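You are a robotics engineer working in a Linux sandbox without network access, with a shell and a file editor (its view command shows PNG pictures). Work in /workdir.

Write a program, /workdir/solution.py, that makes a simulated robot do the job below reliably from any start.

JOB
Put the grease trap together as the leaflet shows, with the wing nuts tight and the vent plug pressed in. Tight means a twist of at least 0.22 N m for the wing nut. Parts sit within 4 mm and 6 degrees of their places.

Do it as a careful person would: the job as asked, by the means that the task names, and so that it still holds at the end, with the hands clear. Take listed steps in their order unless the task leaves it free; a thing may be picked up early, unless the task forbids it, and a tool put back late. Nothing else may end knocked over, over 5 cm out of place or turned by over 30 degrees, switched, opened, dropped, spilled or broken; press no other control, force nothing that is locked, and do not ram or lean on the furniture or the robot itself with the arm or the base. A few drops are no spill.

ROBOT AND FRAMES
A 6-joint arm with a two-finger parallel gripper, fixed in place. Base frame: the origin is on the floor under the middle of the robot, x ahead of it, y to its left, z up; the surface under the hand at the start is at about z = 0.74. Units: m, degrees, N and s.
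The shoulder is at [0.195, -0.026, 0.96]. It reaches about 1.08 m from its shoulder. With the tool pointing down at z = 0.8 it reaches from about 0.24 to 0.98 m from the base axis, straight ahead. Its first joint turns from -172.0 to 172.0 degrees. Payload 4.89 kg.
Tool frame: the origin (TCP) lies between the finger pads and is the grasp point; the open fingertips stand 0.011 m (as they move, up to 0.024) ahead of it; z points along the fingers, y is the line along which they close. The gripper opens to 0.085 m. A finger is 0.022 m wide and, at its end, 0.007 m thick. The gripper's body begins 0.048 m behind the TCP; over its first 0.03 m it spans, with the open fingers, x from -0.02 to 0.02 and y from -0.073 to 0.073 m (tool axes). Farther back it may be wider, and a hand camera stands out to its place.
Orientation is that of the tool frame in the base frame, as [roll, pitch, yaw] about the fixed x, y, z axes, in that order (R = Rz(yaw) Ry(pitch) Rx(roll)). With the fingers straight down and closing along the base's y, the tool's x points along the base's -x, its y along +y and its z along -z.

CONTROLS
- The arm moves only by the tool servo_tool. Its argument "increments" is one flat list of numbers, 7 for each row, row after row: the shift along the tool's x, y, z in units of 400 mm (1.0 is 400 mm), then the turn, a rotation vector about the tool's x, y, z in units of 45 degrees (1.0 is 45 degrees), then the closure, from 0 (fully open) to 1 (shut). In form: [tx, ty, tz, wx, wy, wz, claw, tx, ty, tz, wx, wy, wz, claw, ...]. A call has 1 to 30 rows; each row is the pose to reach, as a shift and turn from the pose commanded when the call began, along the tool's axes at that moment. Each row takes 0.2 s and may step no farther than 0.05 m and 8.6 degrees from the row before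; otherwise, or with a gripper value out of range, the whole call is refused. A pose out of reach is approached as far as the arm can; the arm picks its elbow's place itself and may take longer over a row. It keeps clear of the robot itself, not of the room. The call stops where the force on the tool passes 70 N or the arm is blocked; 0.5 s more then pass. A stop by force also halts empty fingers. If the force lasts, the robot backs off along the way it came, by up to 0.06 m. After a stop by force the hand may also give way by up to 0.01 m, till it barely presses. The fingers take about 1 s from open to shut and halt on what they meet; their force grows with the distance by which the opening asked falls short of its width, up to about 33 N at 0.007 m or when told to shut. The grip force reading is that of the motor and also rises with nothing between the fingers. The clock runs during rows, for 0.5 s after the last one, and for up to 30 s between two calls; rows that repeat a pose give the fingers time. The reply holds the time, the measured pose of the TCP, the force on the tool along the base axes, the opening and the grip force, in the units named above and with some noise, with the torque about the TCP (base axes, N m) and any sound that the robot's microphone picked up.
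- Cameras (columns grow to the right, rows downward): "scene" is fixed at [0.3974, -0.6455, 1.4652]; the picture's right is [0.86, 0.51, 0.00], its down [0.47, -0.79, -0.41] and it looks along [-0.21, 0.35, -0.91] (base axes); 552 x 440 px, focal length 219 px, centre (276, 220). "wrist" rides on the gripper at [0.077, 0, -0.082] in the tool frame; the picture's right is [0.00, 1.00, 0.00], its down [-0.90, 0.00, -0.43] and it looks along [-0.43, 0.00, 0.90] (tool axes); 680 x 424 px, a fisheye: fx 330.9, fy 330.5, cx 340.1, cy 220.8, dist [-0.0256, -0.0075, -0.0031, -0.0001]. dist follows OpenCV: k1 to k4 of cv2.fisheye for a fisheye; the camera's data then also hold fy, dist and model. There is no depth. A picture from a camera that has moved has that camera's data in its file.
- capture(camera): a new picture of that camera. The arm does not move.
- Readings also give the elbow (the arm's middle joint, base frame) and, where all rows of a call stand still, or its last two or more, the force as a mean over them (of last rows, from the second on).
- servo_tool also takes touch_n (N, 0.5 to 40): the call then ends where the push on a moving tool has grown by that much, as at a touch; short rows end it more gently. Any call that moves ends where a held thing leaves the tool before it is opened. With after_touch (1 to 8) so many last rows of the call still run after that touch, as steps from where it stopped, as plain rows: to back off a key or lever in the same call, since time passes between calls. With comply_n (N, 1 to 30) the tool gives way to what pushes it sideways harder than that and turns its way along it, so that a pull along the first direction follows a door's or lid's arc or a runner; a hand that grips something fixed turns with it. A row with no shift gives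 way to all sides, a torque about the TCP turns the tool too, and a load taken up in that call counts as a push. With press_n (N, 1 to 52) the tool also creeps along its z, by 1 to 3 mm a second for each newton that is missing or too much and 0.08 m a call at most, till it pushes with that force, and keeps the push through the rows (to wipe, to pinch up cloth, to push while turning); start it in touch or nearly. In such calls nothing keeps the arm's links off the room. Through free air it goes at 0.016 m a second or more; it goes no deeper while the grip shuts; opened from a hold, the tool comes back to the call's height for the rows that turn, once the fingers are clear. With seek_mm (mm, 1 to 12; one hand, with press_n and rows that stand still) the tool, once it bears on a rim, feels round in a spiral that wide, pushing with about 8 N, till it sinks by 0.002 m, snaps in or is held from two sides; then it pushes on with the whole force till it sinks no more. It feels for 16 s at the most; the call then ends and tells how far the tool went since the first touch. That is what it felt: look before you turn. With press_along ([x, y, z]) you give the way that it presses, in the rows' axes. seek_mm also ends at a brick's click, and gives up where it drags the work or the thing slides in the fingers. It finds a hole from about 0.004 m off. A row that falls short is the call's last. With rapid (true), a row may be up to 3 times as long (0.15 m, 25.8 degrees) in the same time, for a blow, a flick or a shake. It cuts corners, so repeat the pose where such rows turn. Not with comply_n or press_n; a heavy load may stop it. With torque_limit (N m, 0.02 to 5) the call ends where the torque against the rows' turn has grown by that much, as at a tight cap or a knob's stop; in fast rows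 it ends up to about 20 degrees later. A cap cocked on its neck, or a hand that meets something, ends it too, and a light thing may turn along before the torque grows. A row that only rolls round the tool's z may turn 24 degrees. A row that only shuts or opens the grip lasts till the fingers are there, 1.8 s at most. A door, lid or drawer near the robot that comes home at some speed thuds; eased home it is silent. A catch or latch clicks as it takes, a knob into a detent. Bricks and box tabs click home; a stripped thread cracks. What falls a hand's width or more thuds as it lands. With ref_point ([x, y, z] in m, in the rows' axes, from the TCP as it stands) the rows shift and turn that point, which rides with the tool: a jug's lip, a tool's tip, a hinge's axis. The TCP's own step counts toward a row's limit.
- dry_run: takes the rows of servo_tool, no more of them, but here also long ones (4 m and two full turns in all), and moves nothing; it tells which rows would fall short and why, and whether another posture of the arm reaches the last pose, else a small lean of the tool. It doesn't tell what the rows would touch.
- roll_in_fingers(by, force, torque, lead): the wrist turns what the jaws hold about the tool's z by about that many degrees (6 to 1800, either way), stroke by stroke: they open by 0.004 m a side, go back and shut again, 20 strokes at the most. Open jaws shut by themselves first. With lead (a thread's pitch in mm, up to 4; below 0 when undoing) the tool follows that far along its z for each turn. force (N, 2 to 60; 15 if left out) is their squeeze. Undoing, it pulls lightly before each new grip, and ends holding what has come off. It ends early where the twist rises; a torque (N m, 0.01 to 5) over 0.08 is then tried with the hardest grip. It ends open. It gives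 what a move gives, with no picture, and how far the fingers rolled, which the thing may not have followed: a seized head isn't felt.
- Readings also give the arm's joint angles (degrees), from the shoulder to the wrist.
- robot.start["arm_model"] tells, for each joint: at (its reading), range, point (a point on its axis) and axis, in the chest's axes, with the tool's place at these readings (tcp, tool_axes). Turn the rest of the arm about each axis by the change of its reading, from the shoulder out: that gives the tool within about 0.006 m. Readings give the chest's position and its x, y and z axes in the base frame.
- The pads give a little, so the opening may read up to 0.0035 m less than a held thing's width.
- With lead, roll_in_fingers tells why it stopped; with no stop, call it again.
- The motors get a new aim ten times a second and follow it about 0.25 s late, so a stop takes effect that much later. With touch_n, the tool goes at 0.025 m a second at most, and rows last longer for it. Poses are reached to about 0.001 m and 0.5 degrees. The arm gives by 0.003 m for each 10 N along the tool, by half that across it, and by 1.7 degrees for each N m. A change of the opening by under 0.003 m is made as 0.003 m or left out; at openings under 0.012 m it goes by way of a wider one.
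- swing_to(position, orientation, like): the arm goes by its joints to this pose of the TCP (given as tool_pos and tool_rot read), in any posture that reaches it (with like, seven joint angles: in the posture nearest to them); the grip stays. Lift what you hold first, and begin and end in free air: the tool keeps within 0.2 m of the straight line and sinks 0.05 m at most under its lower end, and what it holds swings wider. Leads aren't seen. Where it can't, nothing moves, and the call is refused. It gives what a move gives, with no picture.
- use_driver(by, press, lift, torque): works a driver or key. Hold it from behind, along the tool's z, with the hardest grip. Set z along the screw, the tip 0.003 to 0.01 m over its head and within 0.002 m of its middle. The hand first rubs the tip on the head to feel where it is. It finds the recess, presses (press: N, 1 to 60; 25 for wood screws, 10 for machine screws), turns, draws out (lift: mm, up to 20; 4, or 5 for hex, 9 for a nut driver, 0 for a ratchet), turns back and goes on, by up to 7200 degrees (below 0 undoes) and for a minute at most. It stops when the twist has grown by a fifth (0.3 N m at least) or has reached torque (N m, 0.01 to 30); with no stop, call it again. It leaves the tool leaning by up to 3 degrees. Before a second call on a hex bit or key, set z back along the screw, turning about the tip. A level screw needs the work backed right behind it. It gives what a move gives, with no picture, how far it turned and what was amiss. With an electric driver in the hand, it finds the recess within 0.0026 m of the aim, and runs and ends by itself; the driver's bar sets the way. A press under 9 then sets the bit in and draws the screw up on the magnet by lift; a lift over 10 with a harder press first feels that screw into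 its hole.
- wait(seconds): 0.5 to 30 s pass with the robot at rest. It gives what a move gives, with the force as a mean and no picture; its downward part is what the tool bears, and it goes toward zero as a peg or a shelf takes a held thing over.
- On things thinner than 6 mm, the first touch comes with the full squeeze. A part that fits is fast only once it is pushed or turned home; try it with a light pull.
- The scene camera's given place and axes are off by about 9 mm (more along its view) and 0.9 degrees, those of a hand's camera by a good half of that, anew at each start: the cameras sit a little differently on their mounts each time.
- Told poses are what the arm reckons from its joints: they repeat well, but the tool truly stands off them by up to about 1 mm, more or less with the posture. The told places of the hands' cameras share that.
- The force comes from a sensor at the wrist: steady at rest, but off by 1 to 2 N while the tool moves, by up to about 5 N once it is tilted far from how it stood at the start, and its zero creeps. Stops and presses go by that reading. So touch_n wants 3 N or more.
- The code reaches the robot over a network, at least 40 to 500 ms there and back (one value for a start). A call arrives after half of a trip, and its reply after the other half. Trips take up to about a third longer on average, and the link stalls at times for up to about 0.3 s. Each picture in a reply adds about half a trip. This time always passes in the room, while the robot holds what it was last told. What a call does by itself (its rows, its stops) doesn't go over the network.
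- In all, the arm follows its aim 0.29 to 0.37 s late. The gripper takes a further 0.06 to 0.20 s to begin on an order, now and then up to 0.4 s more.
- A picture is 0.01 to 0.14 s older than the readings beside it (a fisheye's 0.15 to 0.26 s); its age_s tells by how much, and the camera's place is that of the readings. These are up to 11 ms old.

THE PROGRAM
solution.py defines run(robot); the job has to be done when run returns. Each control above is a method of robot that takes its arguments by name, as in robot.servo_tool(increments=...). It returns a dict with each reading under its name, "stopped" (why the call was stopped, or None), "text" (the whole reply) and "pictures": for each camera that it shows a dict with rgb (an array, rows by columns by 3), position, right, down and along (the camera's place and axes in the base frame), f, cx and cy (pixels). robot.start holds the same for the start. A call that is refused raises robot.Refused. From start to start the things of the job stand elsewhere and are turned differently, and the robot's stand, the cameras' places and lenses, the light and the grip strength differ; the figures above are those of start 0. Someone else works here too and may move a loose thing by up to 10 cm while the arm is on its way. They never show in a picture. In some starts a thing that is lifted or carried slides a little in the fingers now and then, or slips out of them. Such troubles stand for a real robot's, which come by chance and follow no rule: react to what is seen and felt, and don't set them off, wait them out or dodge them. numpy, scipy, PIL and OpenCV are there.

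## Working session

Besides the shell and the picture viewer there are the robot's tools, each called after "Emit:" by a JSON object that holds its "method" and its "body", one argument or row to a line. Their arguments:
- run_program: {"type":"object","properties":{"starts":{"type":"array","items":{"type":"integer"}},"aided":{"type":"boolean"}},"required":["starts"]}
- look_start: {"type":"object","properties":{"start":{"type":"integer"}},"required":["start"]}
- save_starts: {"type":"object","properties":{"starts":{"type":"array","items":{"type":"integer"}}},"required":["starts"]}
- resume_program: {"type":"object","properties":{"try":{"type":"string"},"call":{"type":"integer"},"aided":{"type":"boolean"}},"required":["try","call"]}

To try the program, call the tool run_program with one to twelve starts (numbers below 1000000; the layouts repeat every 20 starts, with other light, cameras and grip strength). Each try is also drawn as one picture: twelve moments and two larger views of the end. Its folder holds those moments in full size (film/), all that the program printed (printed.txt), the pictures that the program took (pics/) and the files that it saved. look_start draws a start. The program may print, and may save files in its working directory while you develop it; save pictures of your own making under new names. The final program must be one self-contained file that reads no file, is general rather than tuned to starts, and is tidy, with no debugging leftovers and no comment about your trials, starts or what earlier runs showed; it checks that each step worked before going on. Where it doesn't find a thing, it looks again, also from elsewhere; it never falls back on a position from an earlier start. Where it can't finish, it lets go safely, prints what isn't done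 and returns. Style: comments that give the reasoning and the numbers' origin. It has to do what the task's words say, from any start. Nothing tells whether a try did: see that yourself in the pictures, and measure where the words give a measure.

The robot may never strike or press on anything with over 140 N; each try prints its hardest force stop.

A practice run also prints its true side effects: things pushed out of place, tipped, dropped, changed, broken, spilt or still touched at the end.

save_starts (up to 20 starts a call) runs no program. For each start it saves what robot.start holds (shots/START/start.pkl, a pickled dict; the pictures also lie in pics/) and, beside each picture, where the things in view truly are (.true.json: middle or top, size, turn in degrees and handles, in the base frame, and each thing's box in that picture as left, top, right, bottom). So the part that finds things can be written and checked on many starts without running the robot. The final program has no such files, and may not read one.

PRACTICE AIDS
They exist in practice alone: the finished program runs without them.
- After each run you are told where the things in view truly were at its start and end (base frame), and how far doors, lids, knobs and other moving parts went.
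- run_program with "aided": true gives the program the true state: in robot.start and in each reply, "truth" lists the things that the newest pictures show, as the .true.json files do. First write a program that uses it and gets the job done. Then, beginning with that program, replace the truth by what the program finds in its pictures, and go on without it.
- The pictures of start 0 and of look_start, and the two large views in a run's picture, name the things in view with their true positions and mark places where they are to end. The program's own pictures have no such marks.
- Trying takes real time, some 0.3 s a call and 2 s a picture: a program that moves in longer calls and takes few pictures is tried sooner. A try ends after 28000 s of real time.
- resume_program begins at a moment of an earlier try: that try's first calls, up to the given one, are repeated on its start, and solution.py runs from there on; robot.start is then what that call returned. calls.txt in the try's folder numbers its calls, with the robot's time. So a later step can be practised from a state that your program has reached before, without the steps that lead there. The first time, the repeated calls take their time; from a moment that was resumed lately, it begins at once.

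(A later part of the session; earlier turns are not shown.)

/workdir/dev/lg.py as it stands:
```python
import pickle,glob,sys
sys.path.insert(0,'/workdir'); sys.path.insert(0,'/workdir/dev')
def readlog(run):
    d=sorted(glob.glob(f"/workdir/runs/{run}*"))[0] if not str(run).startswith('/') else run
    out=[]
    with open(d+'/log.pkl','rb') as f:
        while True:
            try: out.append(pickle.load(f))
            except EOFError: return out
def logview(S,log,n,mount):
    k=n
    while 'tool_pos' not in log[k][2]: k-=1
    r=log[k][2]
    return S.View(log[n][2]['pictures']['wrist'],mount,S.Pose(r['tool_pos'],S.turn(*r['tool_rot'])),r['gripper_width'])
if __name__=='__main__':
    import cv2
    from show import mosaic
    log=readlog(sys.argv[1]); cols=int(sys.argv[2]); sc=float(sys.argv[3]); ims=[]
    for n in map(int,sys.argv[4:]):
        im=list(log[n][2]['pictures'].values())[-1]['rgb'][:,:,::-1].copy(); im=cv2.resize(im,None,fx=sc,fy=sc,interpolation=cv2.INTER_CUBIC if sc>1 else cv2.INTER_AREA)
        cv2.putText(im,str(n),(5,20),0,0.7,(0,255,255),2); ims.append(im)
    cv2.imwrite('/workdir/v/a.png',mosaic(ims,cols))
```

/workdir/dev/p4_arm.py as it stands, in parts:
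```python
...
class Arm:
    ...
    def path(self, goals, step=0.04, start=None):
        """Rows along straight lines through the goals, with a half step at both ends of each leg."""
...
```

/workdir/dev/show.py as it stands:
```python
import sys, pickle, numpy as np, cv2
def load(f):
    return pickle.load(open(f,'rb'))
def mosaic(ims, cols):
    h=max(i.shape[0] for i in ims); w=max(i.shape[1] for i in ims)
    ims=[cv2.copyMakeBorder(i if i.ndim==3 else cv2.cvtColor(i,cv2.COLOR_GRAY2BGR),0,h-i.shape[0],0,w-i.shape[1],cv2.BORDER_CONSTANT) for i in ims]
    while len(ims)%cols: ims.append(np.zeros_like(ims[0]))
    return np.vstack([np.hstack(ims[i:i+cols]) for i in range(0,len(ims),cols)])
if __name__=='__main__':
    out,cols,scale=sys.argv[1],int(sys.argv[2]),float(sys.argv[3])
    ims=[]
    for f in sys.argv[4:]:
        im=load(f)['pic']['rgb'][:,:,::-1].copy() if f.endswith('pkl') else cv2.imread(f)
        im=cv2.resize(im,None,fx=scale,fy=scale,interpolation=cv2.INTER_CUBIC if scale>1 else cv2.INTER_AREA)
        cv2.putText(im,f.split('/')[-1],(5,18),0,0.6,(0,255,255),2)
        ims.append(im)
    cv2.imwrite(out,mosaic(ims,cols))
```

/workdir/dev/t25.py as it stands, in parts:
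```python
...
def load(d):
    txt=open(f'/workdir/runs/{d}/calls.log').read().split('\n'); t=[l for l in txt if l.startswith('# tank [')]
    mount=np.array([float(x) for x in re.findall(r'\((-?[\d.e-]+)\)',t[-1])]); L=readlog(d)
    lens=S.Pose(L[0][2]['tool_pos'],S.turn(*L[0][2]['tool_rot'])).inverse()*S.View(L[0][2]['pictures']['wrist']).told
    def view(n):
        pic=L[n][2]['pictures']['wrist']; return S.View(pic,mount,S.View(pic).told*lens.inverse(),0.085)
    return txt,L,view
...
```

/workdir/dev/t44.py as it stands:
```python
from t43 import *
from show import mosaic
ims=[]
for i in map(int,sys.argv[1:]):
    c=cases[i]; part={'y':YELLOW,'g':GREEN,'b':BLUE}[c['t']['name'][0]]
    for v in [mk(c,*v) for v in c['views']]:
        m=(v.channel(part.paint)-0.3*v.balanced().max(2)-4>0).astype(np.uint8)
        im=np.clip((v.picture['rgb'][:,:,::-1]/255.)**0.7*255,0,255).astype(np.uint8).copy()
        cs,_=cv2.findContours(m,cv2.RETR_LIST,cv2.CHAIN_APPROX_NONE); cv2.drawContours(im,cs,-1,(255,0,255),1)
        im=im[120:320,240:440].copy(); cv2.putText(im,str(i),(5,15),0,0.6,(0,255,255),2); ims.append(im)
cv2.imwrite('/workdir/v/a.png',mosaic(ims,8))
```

View /workdir/v/a.png

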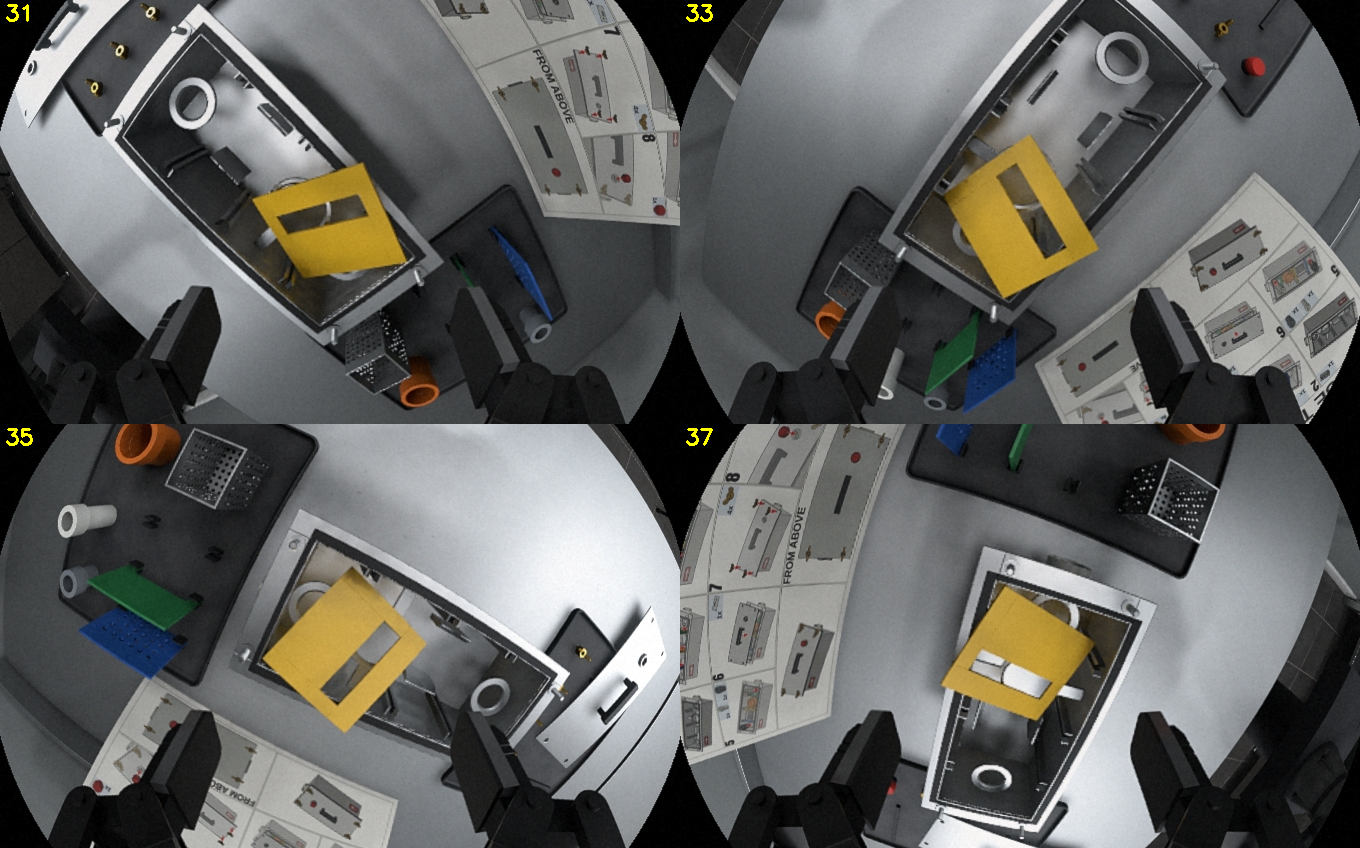

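```bash
cd /workdir/dev; cat > t46.py <<'EOF'
# adds the views of the recoveries in batches 024 and 025 to the cases
import sys,glob,numpy as np,pickle
sys.path.insert(0,'/workdir')
from lg import readlog
cases=pickle.load(open('fell.pkl','rb'))[:31]
for d in sorted(glob.glob('/workdir/runs/02[45]*')):
    log=readlog(d); n=0; L=open(d+'/calls.log').read().split('\n'); new=False
    l=[l for l in L if l.startswith('# tank [')][0]; mount=np.array(eval('['+l.split('[')[2]))
    for l in L:
        if l[:1].isdigit(): n=int(l.split()[0])
        if l.startswith('# DROP'): name=' '.join(l.split()[2:4]); new=True
        if l.startswith('# dropped') and new:
            new=False; caps=[k for k in range(n-7,n+1) if log[k][0]=='capture']
            t=[x for k in caps for x in log[k][2]['truth'] if x['name']==name][0]
            tank=[x for x in log[0][2]['truth']+log[2][2]['truth'] if 'tank' in x['name']][0]
            cases.append(dict(run=d,t=t,mount=mount,tank=tank,views=[(log[k][2]['pictures']['wrist'],{a:log[k-1][2][a] for a in ('tool_pos','tool_rot','gripper_width')}) for k in caps]))
pickle.dump(cases,open('fell.pkl','wb'))
EOF
python3 t46.py; OMP_NUM_THREADS=1 python3 t43.py | cut -c1-110 | tail -26; python3 t44.py 50 52 54 56 28 29
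```

```text
29 blue err [-1.  1. -3.] z [-7. -1.] tilt 93 vs 90 ['rms 1.6 filled 0.71 1.00'] 1.3s
31 yellow err [ 0. -1. -0.] z [-0.  1.] tilt 4 vs 3 ['rms 0.7 filled 0.00 1.00'] 1.3s
32 green err [ 1. -2. -2.] z [-4. -2.] tilt 90 vs 90 ['rms 0.6 filled 0.00 1.00'] 1.3s
33 blue err [-0. -2. -1.] z [-1. -1.] tilt 89 vs 89 ['rms 0.5 filled 0.33 1.00'] 1.2s
34 yellow err [ 1. -1. -1.] z [ 0. -2.] tilt 87 vs 86 ['rms 0.6 filled 0.00 1.00'] 1.2s
35 green err [ 0. -1. -3.] z [-3. -2.] tilt 96 vs 95 ['rms 0.6 filled 0.00 1.00'] 1.3s
36 blue err [-0. -0. -1.] z [-0. -1.] tilt 62 vs 62 ['rms 0.7 filled 0.67 1.00'] 1.4s
37 yellow err [-1. -1. -1.] z [-1. -1.] tilt 35 vs 35 ['rms 0.6 filled 0.00 1.00'] 1.3s
38 green err [ 0. -2.  0.] z [ 2. -2.] tilt 89 vs 87 ['rms 1.4 filled 0.00 1.00'] 1.5s
39 blue err [-0. -1. -1.] z [-0. -0.] tilt 2 vs 2 ['rms 0.7 filled 0.96 1.00'] 1.3s
40 yellow err [-0.  0. -1.] z [-1. -1.] tilt 6 vs 6 ['rms 0.6 filled 0.14 1.00'] 1.3s
41 green err [ 0. -0. -3.] z [-5.  0.] tilt 91 vs 90 ['rms 0.7 filled 0.00 1.00'] 1.3s
42 green err [ 1. -1. -1.] z [-4.  1.] tilt 91 vs 90 ['rms 0.7 filled 0.00 1.00'] 1.4s
43 blue err [ 0. -1.  2.] z [1. 2.] tilt 0 vs 0 ['rms 0.8 filled 0.40 1.00'] 1.4s
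44 yellow err [-2.  0.  1.] z [1. 1.] tilt 43 vs 43 ['rms 0.8 filled 0.01 1.00'] 1.3s
45 green err [-4. -2.  7.] z [ 1. 12.] tilt 93 vs 90 ['rms 2.6 filled 0.00 1.00'] 1.5s
46 blue err [-1.  0.  1.] z [1. 1.] tilt 2 vs 3 ['rms 0.7 filled 0.47 1.00'] 1.3s
47 yellow err [ 1. -1.  1.] z [-1.  1.] tilt 5 vs 4 ['rms 0.7 filled 0.00 1.00'] 1.2s
48 green err [-0. -0. -3.] z [-2. -2.] tilt 2 vs 2 ['rms 1.2 filled 0.00 1.00'] 1.3s
49 yellow err [-4. -2. 12.] z [31. -7.] tilt 87 vs 84 ['rms 2.8 filled 0.31 1.00'] 1.2s
50 green err [-0. -1. -1.] z [-1. -0.] tilt 97 vs 96 ['rms 0.8 filled 0.00 1.00'] 1.3s
51 yellow err [-0.  0. -1.] z [-1. -3.] tilt 27 vs 27 ['rms 0.6 filled 0.00 1.00'] 1.2s
52 green err [-1. -1.  5.] z [3. 6.] tilt 100 vs 91 ['rms 1.9 filled 0.01 1.00'] 1.3s
53 yellow err [-1. -1.  1.] z [1. 0.] tilt 45 vs 44 ['rms 0.7 filled 0.00 1.00'] 1.2s
54 green err [-0. -3. -0.] z [ 1. -1.] tilt 90 vs 90 ['rms 1.7 filled 0.00 1.00'] 1.3s
55 green err [ 1.  1. -1.] z [-1. -0.] tilt 90 vs 89 ['rms 0.7 filled 0.00 1.00'] 1.3sTraceback (most recent call last):
  File "/workdir/dev/t44.py", line 5, in <module>
    c=cases[i]; part={'y':YELLOW,'g':GREEN,'b':BLUE}[c['t']['name'][0]]
      ~~~~~^^^
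IndexError: list index out of range
```

View /workdir/v/a.png

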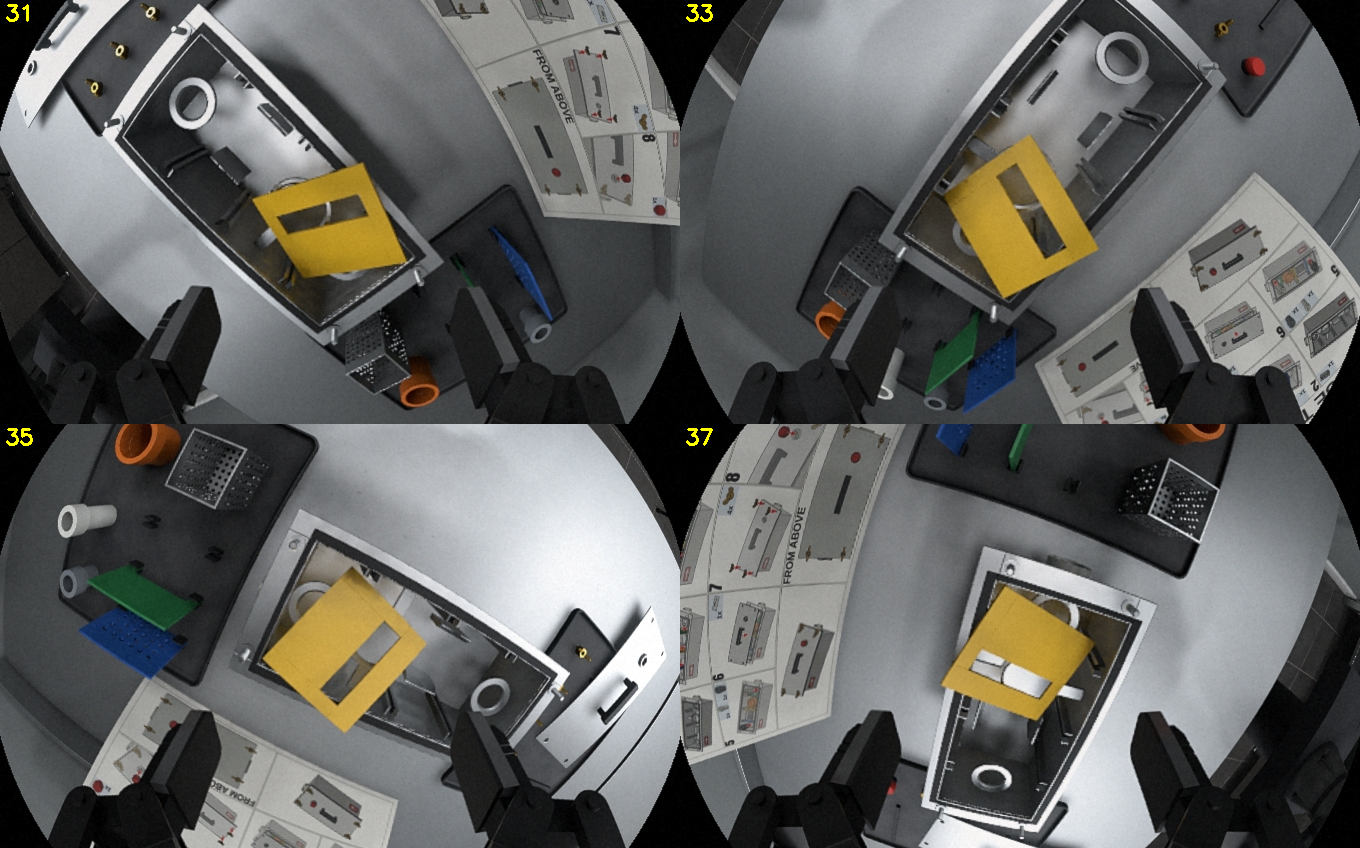

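```bash
cd /workdir/dev; ls; wc -l p*.py; cat build.sh final.sh
```

```text
G10.pkl
build.sh
cl.py
dbg.py
e.py
e1.py
e10.py
e2.py
e3.py
e4.py
e5.py
e6.py
e7.py
e8.py
e9.py
ed.py
ev.sh
explib.py
fell.pkl
fellposes.pkl
final.sh
hd.py
lg.py
m0.txt
m1.txt
mock.py
mounts.pkl
moved.py
old
ov.py
p1_geom.py
p2_view.py
p2b_search.py
p3_things.py
p4_arm.py
p5_find.py
p6_job.py
shots.py
show.py
strip.py
t1.py
t10.py
t11.py
t12.py
t13.py
t14.py
t15.py
t16.py
t17.py
t18.py
t19.py
t2.py
t20.py
t21.py
t22.py
t23.py
t24.py
t25.py
t26.py
t27.py
t28.py
t29.py
t3.py
t30.py
t31.py
t32.py
t33.py
t33h.py
t34.py
t35.py
t36.py
t37.py
t38.py
t39.py
t4.py
t40.py
t41.py
t42.py
t43.py
t44.py
t45.py
t46.py
t5.py
t6.py
t7.py
t8.py
t9.py
unused.py
vis.py
x1.py
x2.py
x3.py
x4.py
x5.py
x6.py
x7.py
  257 p1_geom.py
  182 p2_view.py
   50 p2b_search.py
  177 p3_things.py
  162 p4_arm.py
  344 p5_find.py
  578 p6_job.py
 1750 total
#!/bin/bash
cd /workdir/dev; cat p1_geom.py p2_view.py p2b_search.py p3_things.py p4_arm.py p5_find.py p6_job.py $1 dbg.py > ../solution.py; python3 -m py_compile ../solution.py; python3 -m pyflakes ../solution.py 2>/dev/null
#!/bin/bash
cd /workdir/dev; cat p1_geom.py p2_view.py p2b_search.py p3_things.py p4_arm.py p5_find.py p6_job.py | grep -v '#DBG' > ${1:-../solution.py}; python3 -m py_compile ${1:-../solution.py}; python3 -m pyflakes ${1:-../solution.py} 2>/dev/null
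awk 'length>120 {print FNR": "length}' ${1:-../solution.py}; grep -n '_say\|_truth\|_spy\|_ps(' ${1:-../solution.py}; wc -l ${1:-../solution.py}
```

```bash
cd /workdir/dev; cat p1_geom.py p2_view.py
```

```text
"""Puts the grease trap together in the leaflet's order: baffles, basket, cup, pipes, lid, wing nuts, vent plug.

Things are found by fitting models of their edges to the hand camera's pictures, after that camera's mount
has been corrected on the tank. Each part is measured again just before it is gripped, and once more in the
hand, together with the tank, just before it goes in. It is lowered by touch, and its height in its seat is
felt with the fingertips. A wing nut is turned till the wrist reads enough twist. After a slip or a miss,
the part is looked for anew and the step is taken up again.

Units are metres, degrees and newtons, unless a comment or the factor MM says otherwise.
"""

import copy
from itertools import combinations, product

import cv2
import numpy as np
from scipy.fft import fft2, ifft2, next_fast_len
from scipy.ndimage import map_coordinates
from scipy.optimize import least_squares
from scipy.spatial.transform import Rotation

MM = 0.001
UP = np.array([0.0, 0.0, 1.0])


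# ----------------------------------------------------------------------------------------------
# Poses and shapes
# ----------------------------------------------------------------------------------------------

def turn(x=0.0, y=0.0, z=0.0):
    """Rotation matrix from degrees about the fixed x, y and z axes, in that order."""
    return Rotation.from_euler("xyz", [x, y, z], degrees=True).as_matrix()


def spin(vector):
    """Rotation matrix from a rotation vector in radians."""
    return cv2.Rodrigues(np.asarray(vector, float))[0]


def spin_of(matrix):
    return Rotation.from_matrix(matrix).as_rotvec()


def wrap(angle, period=360.0):
    return (angle + period / 2) % period - period / 2


def unit(vector):
    return vector / (np.linalg.norm(vector, axis=-1, keepdims=True) + 1e-12)


class Pose:
    """A place and an orientation. a * b chains two poses; pose(points) maps points out of it."""

    def __init__(self, p=(0, 0, 0), R=None):
        self.p = np.array(p, float)
        self.R = np.eye(3) if R is None else np.array(R, float)

    def __call__(self, points):
        return np.asarray(points, float) @ self.R.T + self.p

    def __mul__(self, other):
        return Pose(self(other.p), self.R @ other.R)

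    def inverse(self):
        return Pose(-self.p @ self.R, self.R.T)

    def shifted(self, by):
        return Pose(self.p + by, self.R)

    def raised(self, by):
        return self.shifted(UP * by)

    def turned(self, degrees):
        """Turned about its own z."""
        return Pose(self.p, self.R @ turn(z=degrees))

    def at_height(self, z):
        return Pose([self.p[0], self.p[1], z], self.R)

    @property
    def yaw(self):
        return np.degrees(np.arctan2(self.R[1, 0], self.R[0, 0]))

    @property
    def tilt(self):
        return np.degrees(np.arccos(np.clip(self.R[2, 2], -1, 1)))


def upright(p, yaw=0.0):
    return Pose(p, turn(z=yaw))


def box(x, y, z):
    """Corners of a box, from (low, high) in mm along each axis."""
    return np.array([(a, b, c) for a in x for b in y for c in z], float) * MM


def drum(radius, z, sides=24):
    """Corners of an upright cylinder, from its radius and (low, high) in mm."""
    a = np.arange(sides) * 2 * np.pi / sides
    return np.array([(radius * np.cos(t), radius * np.sin(t), h) for h in z for t in a]) * MM


class Edges:
    """Points along edges, with their directions. Outlines run counter-clockwise seen from above;
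    sign is +1 where the outside is the brighter side, -1 where it is darker, 0 where it may be either."""

    def __init__(self, points, along, sign):
        self.points, self.along = np.reshape(points, (-1, 3)), np.reshape(along, (-1, 3))
        self.sign = np.broadcast_to(sign, len(self.points)).astype(float)

    def __add__(self, other):
        return Edges(np.vstack([self.points, other.points]), np.vstack([self.along, other.along]),
                     np.r_[self.sign, other.sign])

    def where(self, keep):
        return Edges(self.points[keep], self.along[keep], self.sign[keep])


NO_EDGES = Edges([], [], 0)


def line(a, b, sign, step):
    count = max(1, int(round(np.linalg.norm(b - a) / step)))
    share = (np.arange(count) + 0.5) / count
    return Edges(a + share[:, None] * (b - a), np.tile(unit(b - a), (count, 1)), sign)


def rectangle(half_x, half_y, z, sign, step=4):
    corners = np.array([(half_x, -half_y, z), (half_x, half_y, z), (-half_x, half_y, z), (-half_x, -half_y, z)]) * MM
    return sum((line(corners[i - 1], corners[i], sign, step * MM) for i in range(4)), NO_EDGES)


def circle(x, y, z, radius, sign, count=32):
    a = np.arange(count) * 2 * np.pi / count
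    points = np.c_[x + radius * np.cos(a), y + radius * np.sin(a), np.full(count, z)] * MM
    return Edges(points, np.c_[-np.sin(a), np.cos(a), 0 * a], sign)


def blocked(eye, points, boxes, margin):
    """Whether the sight line from eye to each point passes through one of the axis-parallel boxes."""
    ray = points - eye
    ray = np.where(np.abs(ray) < 1e-9, 1e-9, ray)
    hit = np.zeros(len(points), bool)
    for corners in boxes:
        a, b = (corners.min(0) - margin - eye) / ray, (corners.max(0) + margin - eye) / ray
        enter, leave = np.minimum(a, b).max(1), np.maximum(a, b).min(1)
        hit |= (enter < leave) & (enter < 1) & (leave > 0)
    return hit


# ----------------------------------------------------------------------------------------------
# The hand and the arm's reach
# ----------------------------------------------------------------------------------------------

FULL_OPENING = 0.085
HAND_CAMERA = np.array([0.077, 0.0, -0.082])       # place and axis in the tool frame, from the data sheet
CAMERA_AXIS = np.array([-0.43, 0.0, 0.903])
FINGERS_DOWN = np.diag([-1.0, 1.0, -1.0])


def hand_rotation(yaw, pitch=0.0):
    """Fingers down, with the hand camera looking toward yaw; at a pitch of -25 it looks straight down."""
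    return turn(y=-pitch, z=yaw) @ FINGERS_DOWN


def hand_yaw(R):
    return np.degrees(np.arctan2(-R[0, 1], R[1, 1]))


def finger_reach(opening):
    """How far the fingertips stand ahead of the TCP. They swing on 57 mm links, which gives
    the data sheet's 11 mm when open and 24 mm when shut."""
    return np.sqrt(0.0572 ** 2 - (opening / 2 - 0.0049) ** 2) - 0.0328


def pinch(point, width, yaw, pitch):
    """The tool's pose for a grip of that width on the point, which comes to lie 7 mm up the pads."""
    R = hand_rotation(yaw, pitch)
    return Pose(point - R[:, 2] * (finger_reach(width) - 7 * MM), R)


def finger_boxes(opening):
    """Pads, finger backs and knuckles as boxes in the tool frame."""
    y, tip = opening / 2 / MM, finger_reach(opening) / MM
    one = [box((-11, 11), (y, y + 7.5), (tip - 38, tip)),
           box((-8, 8), (y + 7, y + 13), (tip - 38, tip - 16)),
           box((-19, 19), (y - 1, y + 18), (tip - 62, tip - 37)),
           box((-14, 14), (y + 10, y + 33), (tip - 62, tip - 30)),
           box((-20, 20), (min(y - 1, 12), max(y + 33, 65)), (-100, -36 - 0.1 * y))]
    return one + [corners * [1, -1, 1] for corners in one]


def hand_points(opening):
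    """Points along the hand's outer edges, 6 mm apart: fingers, round body, the block on its back, camera."""
    points = [drum(39, np.arange(-150, -60, 10))]
    block, camera = box((-60, -30), (-22, 22), (-120, -70)), box((30, 104), (-25, 25), (-125, -66))
    for corners in finger_boxes(opening) + [block, camera]:
        points.append(corners)
        points += [line(a, b, 0, 6 * MM).points for a, b in combinations(corners, 2) if (a != b).sum() == 1]
    return np.vstack(points)


def gap(points, pose, corners):
    """The least distance from the points to the block under a thing's top (negative inside it)."""
    local = pose.inverse()(points)
    out = np.maximum(local - corners.max(0), (corners.min(0) - local) * [1, 1, 0] - UP)
    return (np.linalg.norm(np.maximum(out, 0), axis=1) + np.minimum(out.max(1), 0)).min()


# The arm, from its model: the first joint's axis at shoulder height, the wrist's offsets and,
# a little short of the 0.817 m of the straight arm, the farthest that the wrist is asked to go.
SHOULDER = np.array([0.06, 0.0, 0.96])
WRIST_BACK, WRIST_SIDE, WRIST_OUT = 0.242, 0.134, 0.100
WRIST_GIRTH = 0.065      # how far the housings stand out around the wrist's joints
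STRETCH = 0.803
WRIST_RANGE = 168      # the last joint stops at 175 degrees


def wrist_joints(hand):
    """For a pose of the tool: the places of the wrist's three bends, from the hand inward, and the arm's heading."""
    first = hand([0, 0, -WRIST_BACK])
    x, y, _ = first - SHOULDER
    heading = np.arctan2(y, x) - np.arcsin(min(1.0, WRIST_SIDE / np.hypot(x, y)))
    left = np.array([-np.sin(heading), np.cos(heading), 0])
    second = first - WRIST_OUT * unit(np.cross(hand.R[:, 2], left))
    return np.array([first, second, second - WRIST_SIDE * left]), np.degrees(heading)


def posture(hand):
    """For a pose of the tool: how far the arm is stretched, its heading, and the last joint's angle."""
    (first, second, third), heading = wrist_joints(hand)
    x, y, _ = (first - second) @ hand.R
    return np.linalg.norm(third - SHOULDER), heading, np.degrees(np.arctan2(y, -x))


def wrist_angle(hand):
    return posture(hand)[2]


def within_reach(hand):
    """The pose, drawn in toward the robot as far as need be."""
    for _ in range(3):
        stretch, heading, _ = posture(hand)
        hand = hand.shifted(turn(z=heading) @ [min(0.0, STRETCH - stretch), 0, 0])
    return hand


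def viewpoint(target, distance, yaw, pitch):
    """A pose from which the hand camera looks at the target, with the yaw eased off the wrist's stop."""
    for _ in range(2):
        R = hand_rotation(yaw, pitch)
        hand = Pose(target - R @ (HAND_CAMERA + distance * CAMERA_AXIS), R)
        angle = wrist_angle(hand)
        yaw += angle - np.clip(angle, 5 - WRIST_RANGE, WRIST_RANGE - 5)
    return hand


# ----------------------------------------------------------------------------------------------
# Pictures
# ----------------------------------------------------------------------------------------------

# Middle hue and half width of each paint, in degrees, after white balance.
HUES = {"red": (0, 11), "orange": (21, 11), "yellow": (44, 12), "brass": (43, 16), "green": (138, 35),
        "blue": (219, 20)}


class View:
    """One picture with its camera. mount is the hand camera's correction (shift and rotation vector
    in its own axes); all of that camera's views share the one array."""

    def __init__(self, picture, mount=None, tool=None, opening=FULL_OPENING):
        self.picture, self.tool, self.screens = picture, tool, finger_boxes(opening)
        self.mount = np.zeros(6) if mount is None else mount
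        u, _, vt = np.linalg.svd(np.stack([picture["right"], picture["down"], picture["along"]], 1))
        self.told = Pose(picture["position"], u @ vt)
        self.fisheye = picture.get("model") == "fisheye"
        self.focal = np.array([picture["f"], picture.get("fy", picture["f"])])
        self.centre = np.array([picture["cx"], picture["cy"]]) - 0.5
        self.size = np.array(picture["rgb"].shape[1::-1])
        self.channels = {}

    @property
    def camera(self):
        return self.told * Pose(self.mount[:3], spin(self.mount[3:]))

    def bend(self, angle):
        k, a2 = self.picture["dist"], angle * angle
        return angle * (1 + a2 * (k[0] + a2 * (k[1] + a2 * (k[2] + a2 * k[3]))))

    def project(self, points):
        q = self.camera.inverse()(points)
        if self.fisheye:
            r = np.hypot(q[..., 0], q[..., 1]) + 1e-12
            scale = self.bend(np.minimum(np.arctan2(r, q[..., 2]), 1.5)) / r
        else:
            scale = 1 / np.maximum(q[..., 2], 1e-3)
        return q[..., :2] * scale[..., None] * self.focal + self.centre

    def shows(self, points, margin=1.5 * MM):
        """Whether points lie in the picture (the fisheye's is a disc) and aren't behind the fingers."""
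        pixels = self.project(points)
        inside = ((pixels > 3) & (pixels < self.size - 4)).all(1)
        if self.fisheye:
            inside &= np.linalg.norm(pixels - self.centre, axis=1) < 0.47 * self.size[0]
        if self.tool is not None:
            back = self.tool.inverse()
            inside &= ~blocked(back(self.camera.p), back(points), self.screens, margin)
        return inside

    def behind(self, screens):
        """This view, less what lies behind these boxes in the tool frame, in place of the fingers."""
        view = copy.copy(self)
        view.screens = screens
        return view

    def balanced(self):
        """The picture without its colour cast. Most of the room is grey, so the median tint is the cast."""
        if "rgb" not in self.channels:
            rgb = cv2.GaussianBlur(self.picture["rgb"].astype(np.float32), (0, 0), 0.7)
            mid = rgb[(rgb.min(2) > 35) & (rgb.max(2) < 235)]
            tint = np.median(mid / mid.mean(1, keepdims=True), 0) if len(mid) > 100 else np.ones(3)
            self.channels["rgb"] = (rgb / tint).astype(np.float32)
        return self.channels["rgb"]

    def channel(self, name):
        """The brightness for "grey"; for a paint's name, how strongly each pixel is coloured with it.
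        That strength mixes linearly in the blur, so its steepest step lies on the true contour."""
        if name not in self.channels:
            if name == "grey":
                image = cv2.GaussianBlur(self.picture["rgb"].astype(np.float32).mean(2), (0, 0), 0.6)
            else:
                hue, saturation, value = cv2.split(cv2.cvtColor(self.balanced(), cv2.COLOR_RGB2HSV))
                middle, width = HUES[name]
                near = np.clip((1.5 * width - np.abs(wrap(hue - middle))) / (0.5 * width), 0, 1)
                image = near * saturation * value
            self.channels[name] = image.astype(np.float32)
        return self.channels[name]

    def sample(self, image, points):
        return map_coordinates(image, self.project(points).T[::-1], order=1)


def silhouette(eye, pose, solids, step):
    """The outer contour of a union of convex solids as it is seen from eye, in the thing's own frame."""
    eye = pose.inverse()(eye)
    ahead = unit(np.vstack(solids).mean(0) - eye)
    right = unit(np.cross(ahead, np.eye(3)[np.argmin(np.abs(ahead))]))
    frame = np.stack([right, np.cross(right, ahead)], 1)

    def flat(points):
        return ((points - eye) @ frame / np.maximum((points - eye) @ ahead, 1e-3)[:, None] * 1000).astype(np.float32)

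    orders = [cv2.convexHull(flat(s), returnPoints=False)[:, 0] for s in solids]
    hulls = [flat(s)[order] for s, order in zip(solids, orders)]
    contour = NO_EDGES
    for i, (solid, order) in enumerate(zip(solids, orders)):
        edges = sum((line(solid[a], solid[b], -1, step) for a, b in zip(np.roll(order, 1), order)), NO_EDGES)
        for j, hull in enumerate(hulls):
            if j != i:
                edges = edges.where([cv2.pointPolygonTest(hull, (float(u), float(v)), True) < -2
                                     for u, v in flat(edges.points)])
        contour += edges
    return contour


class Trace:
    """A model's edges in one view, each matched with the steepest step within reach pixels across it."""

    def __init__(self, view, pose, edges, channel, reach):
        self.view = view
        edges = edges.where(view.shows(pose(edges.points)))
        self.edges = edges
        points = pose(edges.points)
        at = view.project(points)
        along = unit(view.project(points + 1e-4 * edges.along @ pose.R.T) - at)
        self.across = np.c_[-along[:, 1], along[:, 0]]
        offsets = np.arange(-reach - 1, reach + 1.01, 0.5)
        grid = (at[:, None, None] + offsets[None, :, None, None] * self.across[:, None, None]
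                + np.array([-1, 0, 1])[None, None, :, None] * along[:, None, None])
        profile = map_coordinates(view.channel(channel), [grid[..., 1], grid[..., 0]], order=1, mode="nearest").mean(2)
        slope, offsets = profile[:, 2:] - profile[:, :-2], offsets[1:-1]
        slope = np.where(edges.sign[:, None] == 0, np.abs(slope), slope * edges.sign[:, None])
        peak = np.zeros_like(slope)
        peak[:, 1:-1] = (slope[:, 1:-1] >= slope[:, :-2]) & (slope[:, 1:-1] > slope[:, 2:])
        # The root and the fall-off let a fair step near the model win over a glaring one farther off.
        merit = peak * np.sqrt(np.maximum(slope, 0)) * (1 - 0.5 * (offsets / (reach + 1)) ** 2)
        k, i = np.clip(merit.argmax(1), 1, len(offsets) - 2), np.arange(len(at))
        before, top, after = slope[i, k - 1], slope[i, k], slope[i, k + 1]
        shift = np.clip(0.25 * (before - after) / np.minimum(before - 2 * top + after, -1e-6), -0.5, 0.5)
        self.found = at + (offsets[k] + shift)[:, None] * self.across
        self.weight = np.clip((top - 2.0) / 4.0, 0, 1) * peak[i, k]      # steps under 2 grey levels are grain

    def misses(self, pose):
        return ((self.view.project(pose(self.edges.points)) - self.found) * self.across).sum(1)


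class Fit:
    """A fitted pose. support is the share of the visible edge points that lie on an edge of the picture."""

    def __init__(self, pose, agree):
        self.pose, self.count, self.support = pose, len(agree), agree.sum() / max(len(agree), 1)


def fit_edges(views, thing, pose, leeway, reaches, calibrate=False):
    """Moves a thing's model till its edges lie on those in the pictures (robust Gauss-Newton).
    leeway: how far it may be off along and about its own x, y, z (mm, degrees). reaches: the search
    width in pixels of each round. With calibrate, the hand camera's mount is fitted as well."""
    mount = views[0].mount
    start = mount.copy()
    # The seventh unknown is the blur's bias: it moves every edge toward its dark side by part of a pixel.
    scale = np.r_[np.array(leeway[:3]) * MM, np.radians(leeway[3:]), 0.3]
    if calibrate:
        scale = np.r_[scale, [8 * MM] * 3, [np.radians(0.9)] * 3]      # the data sheet's mount errors
    free = np.flatnonzero(scale)
    x = np.zeros(len(scale))

    def placed(x):
        if calibrate:
            mount[:] = x[7:] * scale[7:] + start
        return pose * Pose(x[:3] * scale[:3], spin(x[3:6] * scale[3:6]))

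    def misses(x):
        now = placed(x)
        return np.concatenate([t.misses(now) + t.edges.sign * x[6] * -scale[6] for t in traces])

    for reach in reaches:
        now = placed(x)
        traces = [Trace(view, now, edges, channel, reach) for view in views
                  for edges, channel in thing.outlines(view, now)]
        weight = np.concatenate([t.weight for t in traces])
        for _ in range(4):
            miss = misses(x)
            slopes = np.stack([(misses(x + 1e-3 * np.eye(len(x))[k]) - miss) / 1e-3 for k in free], 1)
            # Neighbouring points share their errors, so each counts as if it were good to 1 pixel only.
            w = weight / (1 + (miss / max(0.5, reach / 4)) ** 2)
            x[free] -= np.linalg.solve(slopes.T * w @ slopes + np.eye(len(free)), slopes.T * w @ miss + x[free])
    return Fit(placed(x), (np.abs(misses(x)) < 1.0) & (weight > 0.2))
```

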